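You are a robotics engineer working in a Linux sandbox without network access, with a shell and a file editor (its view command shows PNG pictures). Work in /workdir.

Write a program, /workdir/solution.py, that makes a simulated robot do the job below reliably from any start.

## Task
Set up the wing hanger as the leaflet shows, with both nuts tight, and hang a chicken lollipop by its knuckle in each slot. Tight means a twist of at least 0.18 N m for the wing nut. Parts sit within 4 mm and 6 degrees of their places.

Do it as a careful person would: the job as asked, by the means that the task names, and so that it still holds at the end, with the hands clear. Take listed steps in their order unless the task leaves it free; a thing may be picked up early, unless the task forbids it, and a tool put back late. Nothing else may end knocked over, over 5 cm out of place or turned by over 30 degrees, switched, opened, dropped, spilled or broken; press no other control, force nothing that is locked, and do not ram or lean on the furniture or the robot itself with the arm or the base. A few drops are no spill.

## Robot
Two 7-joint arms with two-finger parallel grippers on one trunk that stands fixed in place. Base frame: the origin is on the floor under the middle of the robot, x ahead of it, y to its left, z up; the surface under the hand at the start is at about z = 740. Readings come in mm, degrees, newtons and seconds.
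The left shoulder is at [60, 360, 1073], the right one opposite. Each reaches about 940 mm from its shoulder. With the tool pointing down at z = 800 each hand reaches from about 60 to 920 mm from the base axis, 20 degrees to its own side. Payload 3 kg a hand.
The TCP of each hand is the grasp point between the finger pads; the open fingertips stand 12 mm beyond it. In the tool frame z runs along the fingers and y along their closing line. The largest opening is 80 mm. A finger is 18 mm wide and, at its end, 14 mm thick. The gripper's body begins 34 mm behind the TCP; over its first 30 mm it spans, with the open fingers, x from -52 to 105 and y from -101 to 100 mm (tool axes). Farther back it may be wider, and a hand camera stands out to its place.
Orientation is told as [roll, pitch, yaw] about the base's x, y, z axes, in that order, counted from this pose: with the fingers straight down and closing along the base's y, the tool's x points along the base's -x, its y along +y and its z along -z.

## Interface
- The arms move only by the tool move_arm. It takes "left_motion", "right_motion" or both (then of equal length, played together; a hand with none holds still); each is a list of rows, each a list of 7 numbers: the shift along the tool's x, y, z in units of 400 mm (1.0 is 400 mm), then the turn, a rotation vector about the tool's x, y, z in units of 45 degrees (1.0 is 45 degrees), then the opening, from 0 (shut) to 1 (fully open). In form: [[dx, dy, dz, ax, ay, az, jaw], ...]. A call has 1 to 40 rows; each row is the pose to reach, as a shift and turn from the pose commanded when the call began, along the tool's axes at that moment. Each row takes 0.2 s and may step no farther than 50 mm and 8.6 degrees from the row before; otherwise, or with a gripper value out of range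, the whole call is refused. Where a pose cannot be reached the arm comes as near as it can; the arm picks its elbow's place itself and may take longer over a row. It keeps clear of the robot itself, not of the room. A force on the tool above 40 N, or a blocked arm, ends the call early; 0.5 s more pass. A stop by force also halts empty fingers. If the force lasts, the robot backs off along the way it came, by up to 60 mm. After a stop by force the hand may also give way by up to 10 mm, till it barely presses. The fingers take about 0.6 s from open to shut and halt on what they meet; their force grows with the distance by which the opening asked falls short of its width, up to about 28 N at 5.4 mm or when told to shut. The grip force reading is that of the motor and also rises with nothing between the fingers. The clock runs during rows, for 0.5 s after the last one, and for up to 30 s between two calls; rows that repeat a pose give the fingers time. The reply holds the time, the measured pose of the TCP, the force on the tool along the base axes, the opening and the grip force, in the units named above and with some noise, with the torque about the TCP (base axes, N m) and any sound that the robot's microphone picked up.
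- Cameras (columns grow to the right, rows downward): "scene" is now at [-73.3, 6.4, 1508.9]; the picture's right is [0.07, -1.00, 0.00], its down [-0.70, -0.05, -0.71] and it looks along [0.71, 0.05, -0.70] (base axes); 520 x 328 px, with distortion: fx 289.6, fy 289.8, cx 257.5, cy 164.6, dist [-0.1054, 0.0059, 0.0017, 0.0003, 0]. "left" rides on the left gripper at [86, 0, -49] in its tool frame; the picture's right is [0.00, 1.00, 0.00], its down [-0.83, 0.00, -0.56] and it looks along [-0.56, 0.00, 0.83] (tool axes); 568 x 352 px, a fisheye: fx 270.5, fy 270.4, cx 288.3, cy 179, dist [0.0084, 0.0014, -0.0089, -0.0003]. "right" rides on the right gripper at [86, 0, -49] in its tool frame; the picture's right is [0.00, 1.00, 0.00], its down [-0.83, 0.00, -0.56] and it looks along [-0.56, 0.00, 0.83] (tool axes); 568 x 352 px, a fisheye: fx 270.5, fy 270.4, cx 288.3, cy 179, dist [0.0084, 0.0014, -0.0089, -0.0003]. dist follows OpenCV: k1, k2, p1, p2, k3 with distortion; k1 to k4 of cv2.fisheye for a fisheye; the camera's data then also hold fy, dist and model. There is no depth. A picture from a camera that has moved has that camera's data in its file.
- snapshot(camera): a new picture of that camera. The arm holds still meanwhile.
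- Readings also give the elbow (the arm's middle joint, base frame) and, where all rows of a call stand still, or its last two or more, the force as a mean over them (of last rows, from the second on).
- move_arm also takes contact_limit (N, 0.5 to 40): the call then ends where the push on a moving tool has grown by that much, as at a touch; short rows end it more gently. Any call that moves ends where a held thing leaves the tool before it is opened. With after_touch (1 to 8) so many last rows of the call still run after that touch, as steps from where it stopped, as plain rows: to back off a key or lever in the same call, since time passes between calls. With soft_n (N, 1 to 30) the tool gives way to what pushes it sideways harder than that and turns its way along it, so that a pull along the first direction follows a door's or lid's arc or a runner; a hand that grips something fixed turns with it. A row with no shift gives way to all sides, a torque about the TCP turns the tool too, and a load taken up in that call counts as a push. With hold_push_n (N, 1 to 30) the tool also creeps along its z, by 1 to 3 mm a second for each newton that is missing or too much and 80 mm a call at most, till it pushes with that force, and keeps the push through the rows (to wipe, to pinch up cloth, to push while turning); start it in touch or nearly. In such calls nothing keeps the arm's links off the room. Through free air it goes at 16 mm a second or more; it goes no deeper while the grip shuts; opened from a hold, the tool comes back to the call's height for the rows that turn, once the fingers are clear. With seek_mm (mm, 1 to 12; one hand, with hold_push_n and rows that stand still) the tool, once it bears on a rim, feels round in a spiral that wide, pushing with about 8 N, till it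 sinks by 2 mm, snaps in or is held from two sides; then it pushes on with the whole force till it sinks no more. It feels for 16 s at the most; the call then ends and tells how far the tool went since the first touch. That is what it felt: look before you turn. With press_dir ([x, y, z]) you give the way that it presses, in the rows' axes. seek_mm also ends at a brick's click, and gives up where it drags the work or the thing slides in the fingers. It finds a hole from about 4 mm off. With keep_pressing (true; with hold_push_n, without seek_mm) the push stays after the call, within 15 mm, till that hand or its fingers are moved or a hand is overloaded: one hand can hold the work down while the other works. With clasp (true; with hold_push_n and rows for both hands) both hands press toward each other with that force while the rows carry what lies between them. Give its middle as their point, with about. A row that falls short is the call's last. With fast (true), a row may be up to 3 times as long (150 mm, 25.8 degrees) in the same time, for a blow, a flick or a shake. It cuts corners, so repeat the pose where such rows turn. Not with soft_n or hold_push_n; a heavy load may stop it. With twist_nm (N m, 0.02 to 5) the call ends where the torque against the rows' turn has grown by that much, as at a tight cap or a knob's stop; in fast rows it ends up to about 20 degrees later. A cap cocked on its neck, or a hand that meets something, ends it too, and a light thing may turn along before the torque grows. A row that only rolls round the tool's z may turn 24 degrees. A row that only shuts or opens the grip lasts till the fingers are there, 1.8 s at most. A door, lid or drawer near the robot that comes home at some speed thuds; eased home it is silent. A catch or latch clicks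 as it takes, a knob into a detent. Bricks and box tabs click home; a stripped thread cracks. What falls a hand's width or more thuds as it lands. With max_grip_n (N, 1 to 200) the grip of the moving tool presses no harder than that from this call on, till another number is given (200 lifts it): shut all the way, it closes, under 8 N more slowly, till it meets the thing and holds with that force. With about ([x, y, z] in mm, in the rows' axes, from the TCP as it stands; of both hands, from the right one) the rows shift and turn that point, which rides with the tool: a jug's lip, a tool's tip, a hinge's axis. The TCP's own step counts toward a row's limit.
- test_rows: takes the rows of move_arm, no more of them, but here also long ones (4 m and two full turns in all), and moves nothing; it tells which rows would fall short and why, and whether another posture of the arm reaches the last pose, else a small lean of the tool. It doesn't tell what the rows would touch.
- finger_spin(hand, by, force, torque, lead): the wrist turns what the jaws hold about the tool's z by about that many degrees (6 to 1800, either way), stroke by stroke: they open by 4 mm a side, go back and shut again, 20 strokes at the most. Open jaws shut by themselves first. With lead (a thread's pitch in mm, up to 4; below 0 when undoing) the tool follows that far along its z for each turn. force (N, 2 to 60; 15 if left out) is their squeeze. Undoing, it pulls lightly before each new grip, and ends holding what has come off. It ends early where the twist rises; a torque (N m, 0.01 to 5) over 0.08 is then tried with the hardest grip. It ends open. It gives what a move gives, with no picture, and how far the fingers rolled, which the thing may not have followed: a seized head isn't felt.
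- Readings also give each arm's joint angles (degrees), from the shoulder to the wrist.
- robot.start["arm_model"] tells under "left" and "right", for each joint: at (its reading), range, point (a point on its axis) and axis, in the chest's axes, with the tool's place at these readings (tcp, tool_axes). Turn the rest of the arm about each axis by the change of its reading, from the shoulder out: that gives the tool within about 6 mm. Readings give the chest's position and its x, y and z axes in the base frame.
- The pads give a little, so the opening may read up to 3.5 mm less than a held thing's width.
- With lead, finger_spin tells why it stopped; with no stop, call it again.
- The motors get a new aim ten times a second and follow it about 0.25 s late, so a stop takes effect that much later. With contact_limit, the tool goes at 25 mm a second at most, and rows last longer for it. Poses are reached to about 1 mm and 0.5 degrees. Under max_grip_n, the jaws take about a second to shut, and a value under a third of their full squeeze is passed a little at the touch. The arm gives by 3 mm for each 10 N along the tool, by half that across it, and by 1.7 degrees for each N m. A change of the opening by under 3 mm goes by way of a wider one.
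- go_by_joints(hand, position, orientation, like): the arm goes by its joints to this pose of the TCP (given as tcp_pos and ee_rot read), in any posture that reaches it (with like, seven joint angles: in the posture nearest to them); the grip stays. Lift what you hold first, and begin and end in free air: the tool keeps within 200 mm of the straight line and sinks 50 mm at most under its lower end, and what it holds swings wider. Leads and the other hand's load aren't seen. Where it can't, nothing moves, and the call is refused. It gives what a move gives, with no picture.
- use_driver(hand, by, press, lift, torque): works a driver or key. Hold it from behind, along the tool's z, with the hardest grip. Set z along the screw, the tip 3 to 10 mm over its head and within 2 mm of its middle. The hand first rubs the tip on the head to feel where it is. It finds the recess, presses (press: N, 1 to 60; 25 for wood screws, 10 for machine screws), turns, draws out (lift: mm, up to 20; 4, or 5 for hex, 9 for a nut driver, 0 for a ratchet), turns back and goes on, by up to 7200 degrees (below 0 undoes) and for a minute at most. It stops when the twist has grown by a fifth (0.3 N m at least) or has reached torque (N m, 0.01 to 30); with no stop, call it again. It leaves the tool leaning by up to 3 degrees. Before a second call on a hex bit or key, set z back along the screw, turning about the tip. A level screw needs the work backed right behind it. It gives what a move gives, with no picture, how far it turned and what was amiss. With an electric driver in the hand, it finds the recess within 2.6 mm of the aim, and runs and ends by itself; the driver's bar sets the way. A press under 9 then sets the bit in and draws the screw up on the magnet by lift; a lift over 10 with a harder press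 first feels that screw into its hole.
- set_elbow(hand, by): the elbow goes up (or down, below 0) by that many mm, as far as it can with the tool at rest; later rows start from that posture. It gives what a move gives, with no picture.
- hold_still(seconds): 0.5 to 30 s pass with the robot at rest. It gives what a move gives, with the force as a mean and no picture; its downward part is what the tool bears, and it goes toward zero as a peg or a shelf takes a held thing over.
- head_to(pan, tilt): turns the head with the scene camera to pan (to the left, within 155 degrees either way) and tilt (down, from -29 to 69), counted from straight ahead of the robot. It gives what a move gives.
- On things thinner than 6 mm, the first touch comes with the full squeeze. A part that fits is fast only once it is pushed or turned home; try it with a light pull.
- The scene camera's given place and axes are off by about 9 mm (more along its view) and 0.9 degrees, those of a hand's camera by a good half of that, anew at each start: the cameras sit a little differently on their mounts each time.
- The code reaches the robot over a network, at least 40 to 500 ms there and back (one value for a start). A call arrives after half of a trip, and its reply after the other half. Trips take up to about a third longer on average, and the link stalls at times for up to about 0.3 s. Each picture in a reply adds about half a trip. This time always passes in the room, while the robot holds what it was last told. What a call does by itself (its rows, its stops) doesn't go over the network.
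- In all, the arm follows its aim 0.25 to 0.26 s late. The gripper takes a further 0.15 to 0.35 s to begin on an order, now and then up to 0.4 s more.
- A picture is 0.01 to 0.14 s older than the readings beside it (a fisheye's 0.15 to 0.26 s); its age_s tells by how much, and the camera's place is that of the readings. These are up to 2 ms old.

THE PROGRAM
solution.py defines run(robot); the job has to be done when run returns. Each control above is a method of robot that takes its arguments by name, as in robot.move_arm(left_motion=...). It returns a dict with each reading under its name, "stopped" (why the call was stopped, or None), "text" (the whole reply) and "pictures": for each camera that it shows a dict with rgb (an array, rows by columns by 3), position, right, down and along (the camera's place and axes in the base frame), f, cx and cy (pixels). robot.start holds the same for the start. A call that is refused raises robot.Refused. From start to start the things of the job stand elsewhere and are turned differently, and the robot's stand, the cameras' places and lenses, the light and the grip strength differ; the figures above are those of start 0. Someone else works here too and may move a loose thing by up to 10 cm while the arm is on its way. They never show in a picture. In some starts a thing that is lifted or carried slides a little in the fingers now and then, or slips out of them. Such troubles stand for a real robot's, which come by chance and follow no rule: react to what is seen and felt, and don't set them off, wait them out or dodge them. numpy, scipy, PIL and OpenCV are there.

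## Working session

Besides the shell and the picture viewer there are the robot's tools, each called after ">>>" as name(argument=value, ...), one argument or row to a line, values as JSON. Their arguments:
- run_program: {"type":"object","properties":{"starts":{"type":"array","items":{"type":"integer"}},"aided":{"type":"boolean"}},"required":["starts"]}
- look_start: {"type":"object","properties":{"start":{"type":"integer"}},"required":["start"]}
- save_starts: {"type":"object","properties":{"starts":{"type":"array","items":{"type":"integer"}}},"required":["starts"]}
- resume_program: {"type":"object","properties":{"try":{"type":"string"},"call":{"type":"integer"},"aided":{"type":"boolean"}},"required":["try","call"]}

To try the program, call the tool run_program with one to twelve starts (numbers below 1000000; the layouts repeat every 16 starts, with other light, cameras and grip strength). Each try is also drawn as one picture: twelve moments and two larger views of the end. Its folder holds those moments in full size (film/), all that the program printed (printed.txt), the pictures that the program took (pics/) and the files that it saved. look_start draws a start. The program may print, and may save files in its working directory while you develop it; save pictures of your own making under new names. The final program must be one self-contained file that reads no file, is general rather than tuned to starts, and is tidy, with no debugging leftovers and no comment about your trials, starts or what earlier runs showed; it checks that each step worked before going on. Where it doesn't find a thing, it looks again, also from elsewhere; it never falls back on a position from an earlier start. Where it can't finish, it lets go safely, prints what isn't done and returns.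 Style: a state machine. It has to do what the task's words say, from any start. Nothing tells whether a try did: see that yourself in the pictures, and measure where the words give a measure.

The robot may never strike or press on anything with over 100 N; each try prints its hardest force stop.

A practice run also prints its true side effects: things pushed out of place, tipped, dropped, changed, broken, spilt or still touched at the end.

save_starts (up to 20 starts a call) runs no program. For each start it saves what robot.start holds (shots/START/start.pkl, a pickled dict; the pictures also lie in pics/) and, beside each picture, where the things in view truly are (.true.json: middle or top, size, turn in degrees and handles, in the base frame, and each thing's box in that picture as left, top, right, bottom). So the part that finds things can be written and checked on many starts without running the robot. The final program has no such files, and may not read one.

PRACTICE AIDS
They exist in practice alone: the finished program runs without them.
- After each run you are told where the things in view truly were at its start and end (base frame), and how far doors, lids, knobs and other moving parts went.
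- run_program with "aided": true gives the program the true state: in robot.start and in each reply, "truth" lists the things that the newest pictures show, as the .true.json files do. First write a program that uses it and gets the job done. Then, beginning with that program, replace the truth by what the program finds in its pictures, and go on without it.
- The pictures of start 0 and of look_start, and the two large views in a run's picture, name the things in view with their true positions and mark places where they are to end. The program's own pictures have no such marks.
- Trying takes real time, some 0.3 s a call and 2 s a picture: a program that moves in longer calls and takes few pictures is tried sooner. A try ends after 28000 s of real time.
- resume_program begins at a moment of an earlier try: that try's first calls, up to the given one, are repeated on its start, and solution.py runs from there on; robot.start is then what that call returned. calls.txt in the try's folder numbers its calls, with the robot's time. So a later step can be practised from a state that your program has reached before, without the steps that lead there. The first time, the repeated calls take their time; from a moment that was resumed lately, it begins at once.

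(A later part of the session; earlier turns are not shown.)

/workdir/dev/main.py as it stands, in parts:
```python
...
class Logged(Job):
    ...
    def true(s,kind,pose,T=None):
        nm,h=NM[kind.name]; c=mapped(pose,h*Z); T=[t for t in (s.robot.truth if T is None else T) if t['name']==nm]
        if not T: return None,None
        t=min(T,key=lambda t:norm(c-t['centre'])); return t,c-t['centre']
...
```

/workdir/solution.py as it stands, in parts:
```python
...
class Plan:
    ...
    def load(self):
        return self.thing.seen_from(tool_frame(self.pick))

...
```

View /workdir/runs/047_start172/film.png

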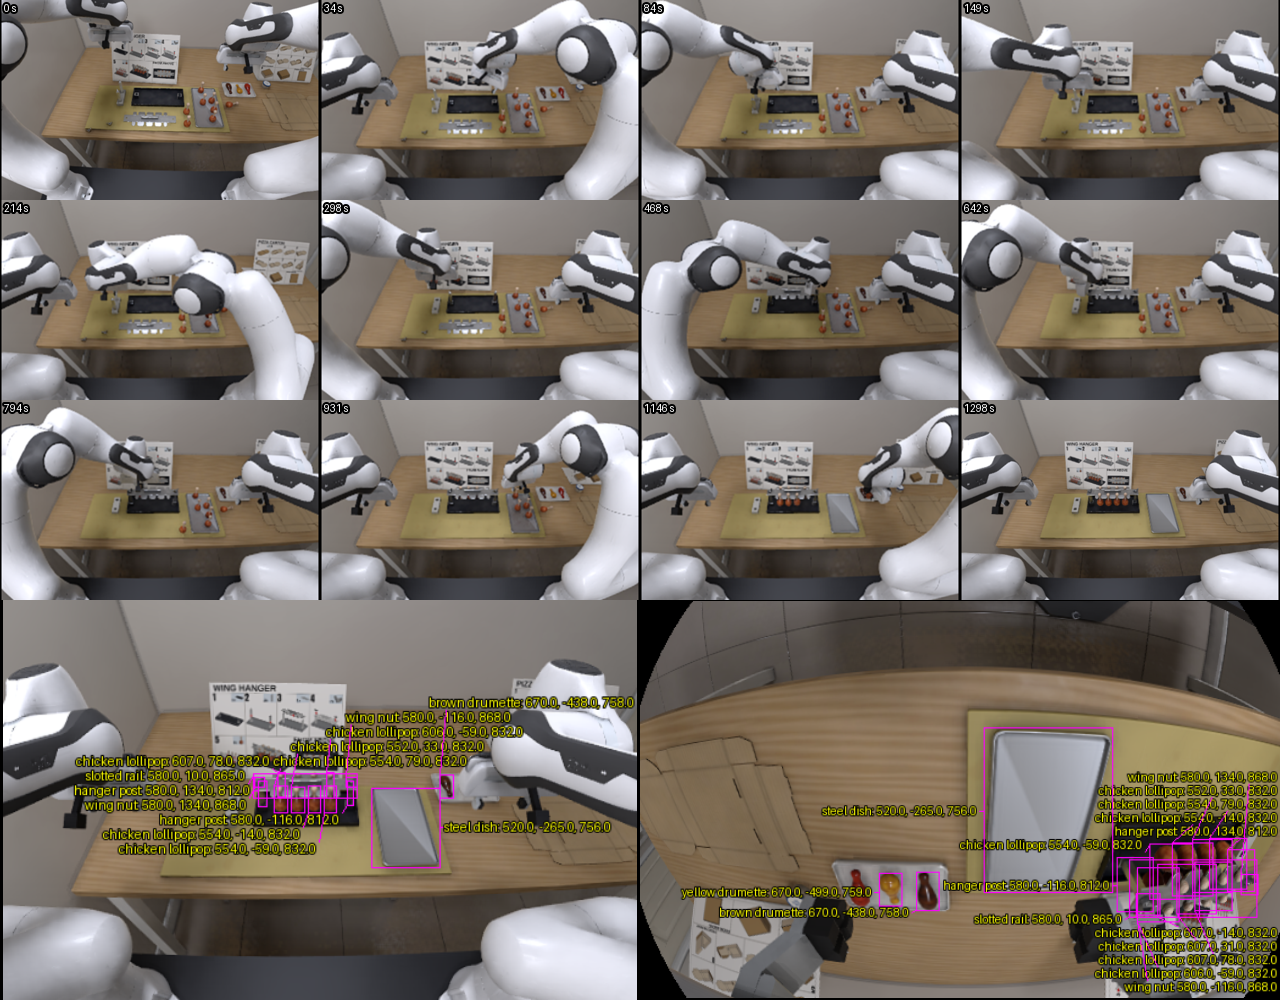

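>>> run_program(
  starts=[160,165,168,170,174,175],
)

```text
start 160: the program ran to its end; ended at 1266 s after 724 calls; force stops 2, the hardest at 42 N; side effects: none; picture: runs/048_start160/film.png
truly, at the start (base frame, mm): hanger post middle [685.0, 275.0, 808.0], turned -90.0 degrees; hanger post middle [755.0, 275.0, 808.0], turned -90.0 degrees; slotted rail middle [580.0, 100.0, 761.0], turned -90.0 degrees; chicken lollipop middle [603.0, -252.0, 796.0], turned 78.0 degrees; chicken lollipop middle [629.0, -311.0, 792.0], turned 30.0 degrees; chicken lollipop middle [704.0, -250.0, 796.0], turned -90.0 degrees; chicken lollipop middle [735.0, -349.0, 782.0], turned -114.0 degrees; chicken lollipop middle [584.0, -121.0, 792.0], turned -141.0 degrees; chicken lollipop middle [637.0, -180.0, 796.0], turned -90.0 degrees; chicken lollipop middle [704.0, -180.0, 796.0], turned -90.0 degrees; chicken lollipop middle [775.0, -227.0, 796.0], turned -87.0 degrees; wing nut middle [542.0, 283.0, 760.0], turned -149.0 degrees; wing nut middle [615.0, 459.0, 747.0], turned 179.0 degrees; steel dish middle [670.0, -215.0, 756.0], turned -90.0 degrees; yellow prep board middle [670.0, 60.0, 755.0], turned -90.0 degrees; drip pan middle [730.0, 60.0, 766.0], turned -90.0 degrees
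truly, at the end (base frame, mm): hanger post middle [728.0, -67.0, 812.0], turned -93.0 degrees; hanger post middle [730.0, 183.0, 812.0], turned -94.0 degrees; slotted rail middle [730.0, 58.0, 865.0], turned -90.0 degrees; chicken lollipop middle [756.0, 34.0, 832.0], turned 93.0 degrees; chicken lollipop middle [704.0, 128.0, 832.0], turned 29.0 degrees; chicken lollipop middle [703.0, 81.0, 832.0], turned -121.0 degrees; chicken lollipop middle [703.0, -11.0, 832.0], turned -111.0 degrees; chicken lollipop middle [757.0, 128.0, 832.0], turned -138.0 degrees; chicken lollipop middle [756.0, 81.0, 832.0], turned -75.0 degrees; chicken lollipop middle [703.0, 35.0, 832.0], turned -135.0 degrees; chicken lollipop middle [756.0, -12.0, 832.0], turned -88.0 degrees; wing nut middle [729.0, -67.0, 868.0], turned -168.0 degrees; wing nut middle [730.0, 183.0, 868.0], turned -38.0 degrees
the right post: it does not go into its place
the right post: the left arm stopped: stopped in row 2 (left hand): the force on the tool passed its limit at 42 N (the readings are from after the stop); the commanded pose is now the measured one
the left wing nut: the left arm stopped: stopped in row 5 (left hand): the held thing left the tool; the commanded pose is now the measured one
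The hanger is set up and every slot holds a lollipop.

start 165: the program ran to its end; ended at 1119 s after 738 calls; force stops 0; side effects: none; picture: runs/048_start165/film.png
truly, at the start (base frame, mm): hanger post middle [535.0, 275.0, 808.0], turned -90.0 degrees; hanger post middle [605.0, 275.0, 808.0], turned -90.0 degrees; slotted rail middle [393.0, 52.0, 761.0], turned -109.0 degrees; chicken lollipop middle [421.0, -402.0, 754.0], turned 9.0 degrees; chicken lollipop middle [539.0, -345.0, 782.0], turned -106.0 degrees; chicken lollipop middle [581.0, -239.0, 796.0], turned 27.0 degrees; chicken lollipop middle [597.0, -311.0, 792.0], turned -63.0 degrees; chicken lollipop middle [407.0, -165.0, 796.0], turned -107.0 degrees; chicken lollipop middle [487.0, -180.0, 796.0], turned -90.0 degrees; chicken lollipop middle [554.0, -180.0, 796.0], turned -90.0 degrees; chicken lollipop middle [621.0, -180.0, 796.0], turned -90.0 degrees; wing nut middle [468.0, 302.0, 760.0], turned 73.0 degrees; wing nut middle [465.0, 392.0, 760.0], turned -55.0 degrees; steel dish middle [520.0, -215.0, 756.0], turned -90.0 degrees; brown drumette middle [670.0, -388.0, 758.0], turned -176.0 degrees; drip pan middle [580.0, 60.0, 766.0], turned -90.0 degrees
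truly, at the end (base frame, mm): hanger post middle [580.0, -64.0, 812.0], turned -93.0 degrees; hanger post middle [583.0, 185.0, 812.0], turned -93.0 degrees; slotted rail middle [582.0, 60.0, 865.0], turned -91.0 degrees; chicken lollipop middle [554.0, -8.0, 832.0], turned 146.0 degrees; chicken lollipop middle [554.0, 37.0, 832.0], turned -107.0 degrees; chicken lollipop middle [556.0, 130.0, 832.0], turned 56.0 degrees; chicken lollipop middle [555.0, 83.0, 832.0], turned -64.0 degrees; chicken lollipop middle [608.0, 83.0, 832.0], turned -109.0 degrees; chicken lollipop middle [609.0, 129.0, 832.0], turned -91.0 degrees; chicken lollipop middle [607.0, -10.0, 832.0], turned -1.0 degrees; chicken lollipop middle [608.0, 36.0, 832.0], turned -31.0 degrees; wing nut middle [580.0, -64.0, 868.0], turned -64.0 degrees; wing nut middle [583.0, 185.0, 868.0], turned -41.0 degrees; steel dish middle [520.0, -215.0, 756.0], turned -90.0 degrees; yellow drumette middle [670.0, -449.0, 759.0], turned -2.0 degrees; brown drumette middle [670.0, -388.0, 758.0], turned -176.0 degrees
the lollipop in near slot 1: the hanger has been moved
The hanger is set up and every slot holds a lollipop.

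start 168: the program ran to its end; ended at 1010 s after 649 calls; force stops 0; side effects: none; picture: runs/048_start168/film.png
truly, at the start (base frame, mm): hanger post middle [635.0, 275.0, 808.0], turned -90.0 degrees; hanger post middle [705.0, 275.0, 808.0], turned -90.0 degrees; slotted rail middle [530.0, 100.0, 761.0], turned -90.0 degrees; chicken lollipop middle [440.0, -234.0, 782.0], turned -1.0 degrees; chicken lollipop middle [587.0, -250.0, 796.0], turned -90.0 degrees; chicken lollipop middle [654.0, -250.0, 796.0], turned -90.0 degrees; chicken lollipop middle [734.0, -333.0, 788.0], turned -77.0 degrees; chicken lollipop middle [503.0, -206.0, 796.0], turned -179.0 degrees; chicken lollipop middle [587.0, -120.0, 792.0], turned 101.0 degrees; chicken lollipop middle [654.0, -180.0, 796.0], turned -90.0 degrees; chicken lollipop middle [721.0, -180.0, 796.0], turned -90.0 degrees; wing nut middle [424.0, 278.0, 750.0], turned 81.0 degrees; wing nut middle [570.0, 381.0, 760.0], turned -168.0 degrees; steel dish middle [620.0, -215.0, 756.0], turned -90.0 degrees; yellow prep board middle [620.0, 60.0, 755.0], turned -90.0 degrees; drip pan middle [680.0, 60.0, 766.0], turned -90.0 degrees
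truly, at the end (base frame, mm): hanger post middle [680.0, -65.0, 812.0], turned -93.0 degrees; hanger post middle [681.0, 185.0, 812.0], turned -93.0 degrees; slotted rail middle [680.0, 59.0, 865.0], turned -90.0 degrees; chicken lollipop middle [654.0, 82.0, 832.0], turned -1.0 degrees; chicken lollipop middle [707.0, 37.0, 832.0], turned -90.0 degrees; chicken lollipop middle [706.0, -10.0, 832.0], turned -120.0 degrees; chicken lollipop middle [653.0, -10.0, 832.0], turned -79.0 degrees; chicken lollipop middle [707.0, 81.0, 832.0], turned -180.0 degrees; chicken lollipop middle [707.0, 127.0, 832.0], turned 85.0 degrees; chicken lollipop middle [654.0, 129.0, 832.0], turned -135.0 degrees; chicken lollipop middle [654.0, 35.0, 832.0], turned -15.0 degrees; wing nut middle [680.0, -65.0, 868.0], turned -58.0 degrees; wing nut middle [681.0, 185.0, 868.0], turned 141.0 degrees; steel dish middle [620.0, -215.0, 756.0], turned -90.0 degrees
The hanger is set up and every slot holds a lollipop.

start 170: the program ran to its end; ended at 1055 s after 706 calls; force stops 0; side effects: none; picture: runs/048_start170/film.png
truly, at the start (base frame, mm): hanger post middle [535.0, 275.0, 808.0], turned -90.0 degrees; hanger post middle [605.0, 275.0, 808.0], turned -90.0 degrees; slotted rail middle [430.0, 100.0, 761.0], turned -90.0 degrees; chicken lollipop middle [412.0, -308.0, 792.0], turned 8.0 degrees; chicken lollipop middle [499.0, -310.0, 792.0], turned 12.0 degrees; chicken lollipop middle [588.0, -398.0, 754.0], turned 137.0 degrees; chicken lollipop middle [621.0, -250.0, 796.0], turned -90.0 degrees; chicken lollipop middle [420.0, -180.0, 796.0], turned -90.0 degrees; chicken lollipop middle [487.0, -180.0, 796.0], turned -90.0 degrees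; chicken lollipop middle [559.0, -222.0, 796.0], turned 87.0 degrees; chicken lollipop middle [621.0, -180.0, 796.0], turned -90.0 degrees; wing nut middle [393.0, 307.0, 760.0], turned -79.0 degrees; wing nut middle [455.0, 339.0, 760.0], turned -159.0 degrees; steel dish middle [520.0, -215.0, 756.0], turned -90.0 degrees; brown drumette middle [670.0, -388.0, 758.0], turned -176.0 degrees; yellow drumette middle [670.0, -449.0, 759.0], turned -2.0 degrees
truly, at the end (base frame, mm): hanger post middle [579.0, -66.0, 812.0], turned -93.0 degrees; hanger post middle [580.0, 184.0, 812.0], turned -92.0 degrees; slotted rail middle [580.0, 58.0, 865.0], turned -90.0 degrees; chicken lollipop middle [554.0, 35.0, 832.0], turned 8.0 degrees; chicken lollipop middle [607.0, -12.0, 832.0], turned 13.0 degrees; chicken lollipop middle [553.0, -10.0, 832.0], turned 99.0 degrees; chicken lollipop middle [553.0, 81.0, 832.0], turned -90.0 degrees; chicken lollipop middle [606.0, 36.0, 832.0], turned -90.0 degrees; chicken lollipop middle [606.0, 126.0, 832.0], turned -90.0 degrees; chicken lollipop middle [606.0, 82.0, 832.0], turned 87.0 degrees; chicken lollipop middle [554.0, 128.0, 832.0], turned -166.0 degrees; wing nut middle [580.0, 184.0, 868.0], turned -38.0 degrees; wing nut middle [579.0, -66.0, 868.0], turned 118.0 degrees; steel dish middle [520.0, -215.0, 756.0], turned -90.0 degrees; yellow drumette middle [671.0, -449.0, 759.0], turned -2.0 degrees; brown drumette middle [671.0, -388.0, 758.0], turned -176.0 degrees
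The hanger is set up and every slot holds a lollipop.

start 174: the program ran to its end; ended at 1483 s after 813 calls; force stops 0; side effects: none; picture: runs/048_start174/film.png
truly, at the start (base frame, mm): hanger post middle [635.0, 225.0, 808.0], turned -90.0 degrees; hanger post middle [705.0, 225.0, 808.0], turned -90.0 degrees; slotted rail middle [530.0, 50.0, 761.0], turned -90.0 degrees; chicken lollipop middle [503.0, -295.0, 796.0], turned 85.0 degrees; chicken lollipop middle [561.0, -367.0, 792.0], turned -112.0 degrees; chicken lollipop middle [667.0, -394.0, 782.0], turned -155.0 degrees; chicken lollipop middle [749.0, -358.0, 792.0], turned -34.0 degrees; chicken lollipop middle [512.0, -170.0, 792.0], turned -100.0 degrees; chicken lollipop middle [600.0, -272.0, 796.0], turned -178.0 degrees; chicken lollipop middle [654.0, -230.0, 796.0], turned -90.0 degrees; chicken lollipop middle [866.0, -235.0, 754.0], turned 93.0 degrees; wing nut middle [443.0, 223.0, 747.0], turned 89.0 degrees; wing nut middle [461.0, 373.0, 760.0], turned 110.0 degrees; steel dish middle [620.0, -265.0, 756.0], turned -90.0 degrees; yellow prep board middle [620.0, 10.0, 755.0], turned -90.0 degrees; drip pan middle [680.0, 10.0, 766.0], turned -90.0 degrees
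truly, at the end (base frame, mm): hanger post middle [680.0, -114.0, 812.0], turned -93.0 degrees; hanger post middle [680.0, 136.0, 812.0], turned -3.0 degrees; slotted rail middle [680.0, 10.0, 865.0], turned -90.0 degrees; chicken lollipop middle [706.0, -12.0, 832.0], turned 81.0 degrees; chicken lollipop middle [654.0, 34.0, 832.0], turned -112.0 degrees; chicken lollipop middle [653.0, -12.0, 832.0], turned 179.0 degrees; chicken lollipop middle [653.0, 79.0, 832.0], turned -43.0 degrees; chicken lollipop middle [707.0, 80.0, 832.0], turned -100.0 degrees; chicken lollipop middle [706.0, -58.0, 832.0], turned -178.0 degrees; chicken lollipop middle [706.0, 33.0, 832.0], turned -121.0 degrees; chicken lollipop middle [654.0, -58.0, 832.0], turned 168.0 degrees; wing nut middle [680.0, 136.0, 868.0], turned 135.0 degrees; wing nut middle [680.0, -114.0, 868.0], turned 119.0 degrees; steel dish middle [620.0, -265.0, 756.0], turned -90.0 degrees
the left post: the post slipped out
the right wing nut: the left arm stopped: stopped in row 6 (left hand): the held thing left the tool; the commanded pose is now the measured one
the lollipop in far slot 2: the lollipop slipped out
the lollipop in near slot 3: the lollipop slipped out
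The hanger is set up and every slot holds a lollipop.

start 175: the program ran to its end; ended at 1153 s after 751 calls; force stops 0; side effects: none; picture: runs/048_start175/film.png
truly, at the start (base frame, mm): hanger post middle [635.0, 325.0, 808.0], turned -90.0 degrees; hanger post middle [705.0, 325.0, 808.0], turned -90.0 degrees; slotted rail middle [534.0, 246.0, 761.0], turned -99.0 degrees; chicken lollipop middle [519.0, -200.0, 796.0], turned -90.0 degrees; chicken lollipop middle [586.0, -200.0, 796.0], turned -90.0 degrees; chicken lollipop middle [653.0, -200.0, 796.0], turned -90.0 degrees; chicken lollipop middle [871.0, -184.0, 754.0], turned -79.0 degrees; chicken lollipop middle [516.0, -111.0, 796.0], turned 95.0 degrees; chicken lollipop middle [618.0, -68.0, 792.0], turned 81.0 degrees; chicken lollipop middle [654.0, -130.0, 796.0], turned -90.0 degrees; chicken lollipop middle [720.0, -130.0, 796.0], turned -90.0 degrees; wing nut middle [488.0, 427.0, 760.0], turned 32.0 degrees; wing nut middle [544.0, 506.0, 747.0], turned 174.0 degrees; steel dish middle [620.0, -165.0, 756.0], turned -90.0 degrees; yellow prep board middle [620.0, 110.0, 755.0], turned -90.0 degrees; drip pan middle [680.0, 110.0, 766.0], turned -90.0 degrees
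truly, at the end (base frame, mm): hanger post middle [680.0, -15.0, 812.0], turned -93.0 degrees; hanger post middle [680.0, 235.0, 812.0], turned -93.0 degrees; slotted rail middle [680.0, 109.0, 865.0], turned 90.0 degrees; chicken lollipop middle [706.0, 86.0, 832.0], turned -90.0 degrees; chicken lollipop middle [706.0, 177.0, 832.0], turned -90.0 degrees; chicken lollipop middle [653.0, 130.0, 832.0], turned -90.0 degrees; chicken lollipop middle [654.0, 39.0, 832.0], turned -56.0 degrees; chicken lollipop middle [705.0, 131.0, 832.0], turned 95.0 degrees; chicken lollipop middle [653.0, 176.0, 832.0], turned 51.0 degrees; chicken lollipop middle [706.0, 39.0, 832.0], turned -150.0 degrees; chicken lollipop middle [653.0, 86.0, 832.0], turned -15.0 degrees; wing nut middle [680.0, -15.0, 868.0], turned -53.0 degrees; wing nut middle [680.0, 235.0, 868.0], turned -34.0 degrees; steel dish middle [620.0, -165.0, 756.0], turned -90.0 degrees
the right wing nut: the fingers missed the nut
The hanger is set up and every slot holds a lollipop.
```

```bash
cd /workdir; ls runs | tail -6
```

```text
048_start160
048_start165
048_start168
048_start170
048_start174
048_start175
```

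```bash
cd /workdir; cmp solution.py runs/048_start160/solution.py && cmp solution.py runs/047_start161/solution.py && echo "same file"; awk 'length>120' solution.py | wc -l; grep -n "open(\|truth\|pickle\|imwrite\|np.load\|np.save\|sleep" solution.py; grep -n "print(" solution.py; python3 -m pyflakes solution.py 2>&1 | head; grep -n -i "stop" runs/048_start160/calls.txt | cut -c1-200 | head -20; sed -n 1,3p runs/048_start160/calls.txt; python3 - <<'E'
import json,glob
f=sorted(glob.glob('shots/14/pics/*.true.json'))[0]
d=json.load(open(f))
for t in (d if isinstance(d,list) else d.get('things',d)):
    if 'post' in str(t): print(t)
E
grep -n "TIGHT\|twist" solution.py
```

```text
same file
0
1405:                print(f"{self.place.name}: {trouble}")
1676:            print(f"could not take the hand away: {trouble}")
1678:        print("Not done: " + ", ".join(undone) if undone else "The hanger is set up and every slot holds a lollipop.")
python3.13: No module named pyflakes
1 1.9 s move_arm
2 3.7 s move_arm
3 5.5 s move_arm
{'name': 'hanger post', 'centre': [635.0, 225.0, 808.0], 'size': [14.0, 14.0, 117.0], 'yaw': -90.0, 'tilt': 0, 'foot_top_z': [750.0, 867.0], 'box': [273, 154, 290, 220]}
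{'name': 'hanger post', 'centre': [705.0, 225.0, 808.0], 'size': [14.0, 14.0, 117.0], 'yaw': -90.0, 'tilt': 0, 'foot_top_z': [750.0, 867.0], 'box': [275, 202, 290, 270]}
967:    twist: float = 0.0       # that a nut has been given, in N m
1359:TIGHT_ENOUGH, TIGHTEN_TO = 0.24, 0.30
1372:    TIGHTEN = auto()
1534:        place.plan, place.twist = plan, 0.0
1538:        """Runs the nut in the hand down its thread by half turns, then tightens it to a measured twist."""
1546:            if not hand.roll(min(HALF_TURN, hand.aim[3] - last_yaw), sink, twist_nm=0.1):
1555:        twists = [0.0]
1556:        while place.twist < TIGHTEN_TO and len(twists) < 50 and hand.aim[3] > last_yaw - 45 and hand.gap < 7:
1558:            twists.append(hand.reading("ft_torque")[2] - unloaded)
1559:            place.twist = max(place.twist, np.mean(twists[-2:]))
1566:        A nut that has taken the full twist is on its stud, even if it does not stand out from the rail.
1577:            place.filled = place.twist > TIGHT_ENOUGH and (place.filled or self.examined is None)
1595:            self.place.twist = 0.0
1596:            return State.TIGHTEN
1615:        if hand.load or self.failed_in is State.TIGHTEN:
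1617:        at_place = (self.failed_in in (State.INSTALL, State.TIGHTEN, State.ADJUST)
1738:            return State.TIGHTEN
```

View /workdir/runs/048_start160/film.png

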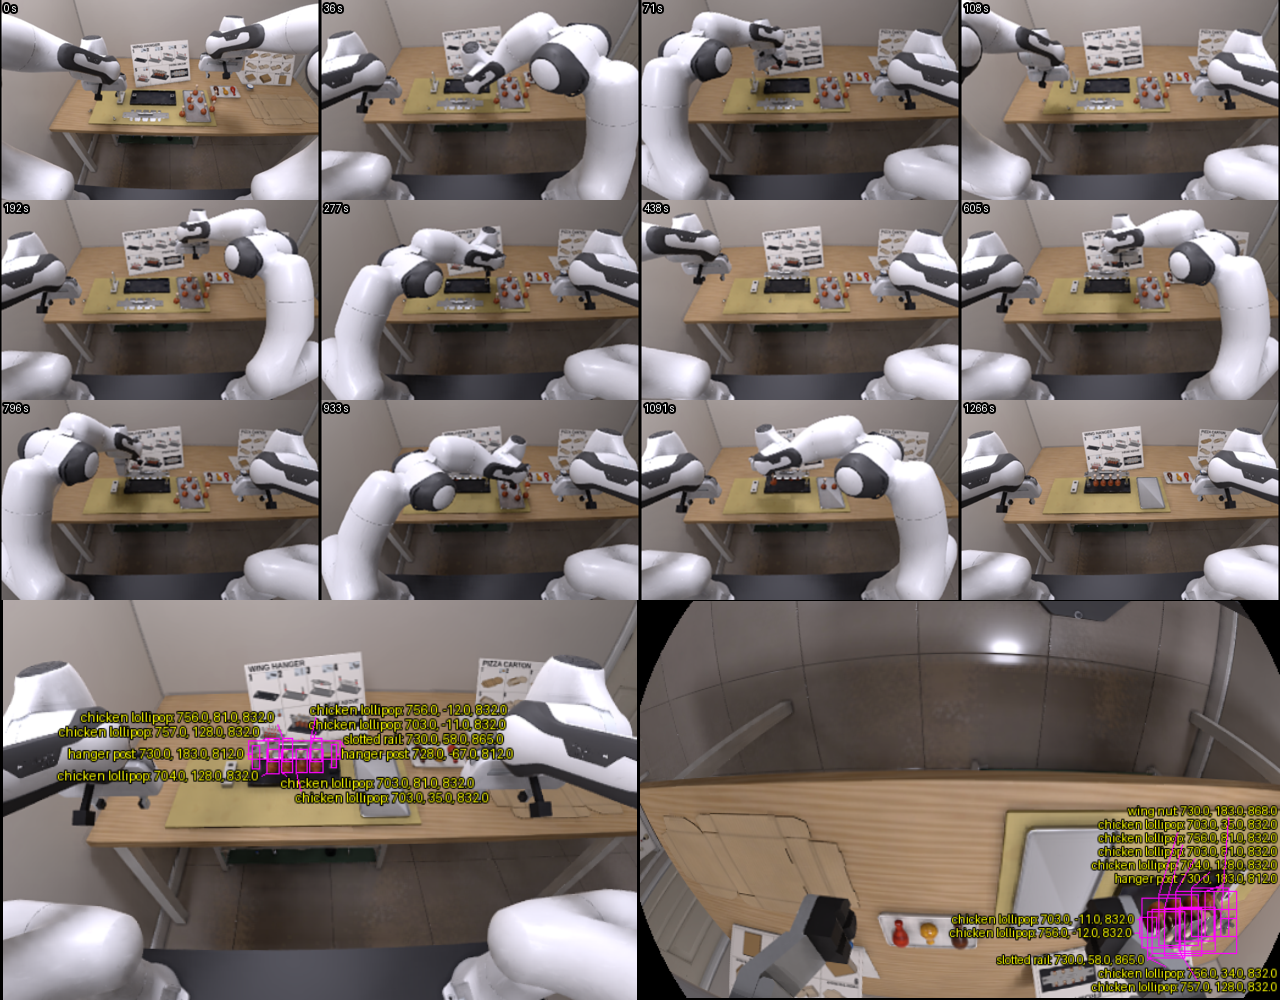

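View /workdir/runs/048_start174/film.png

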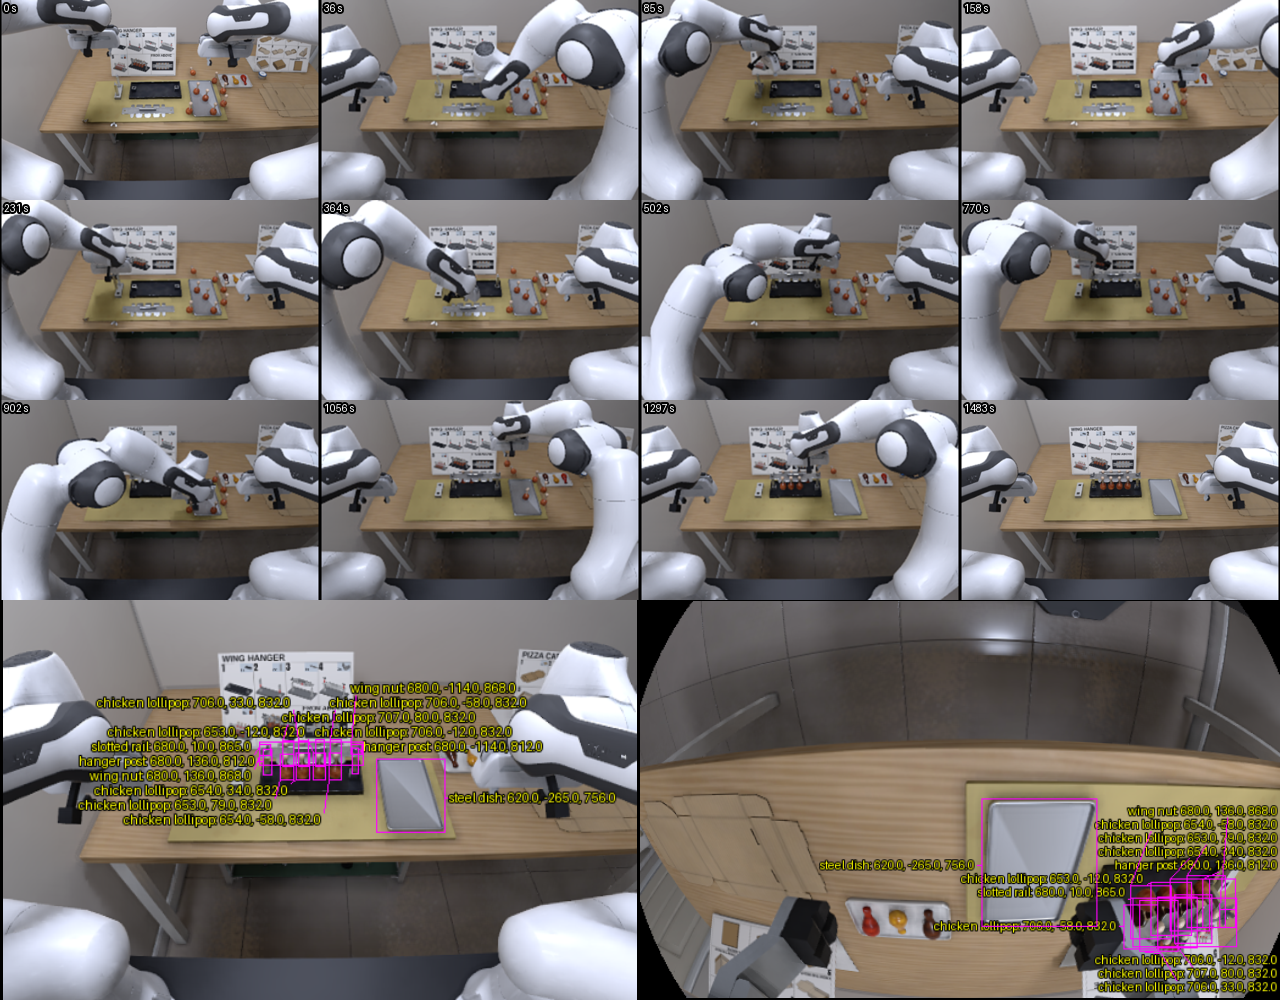

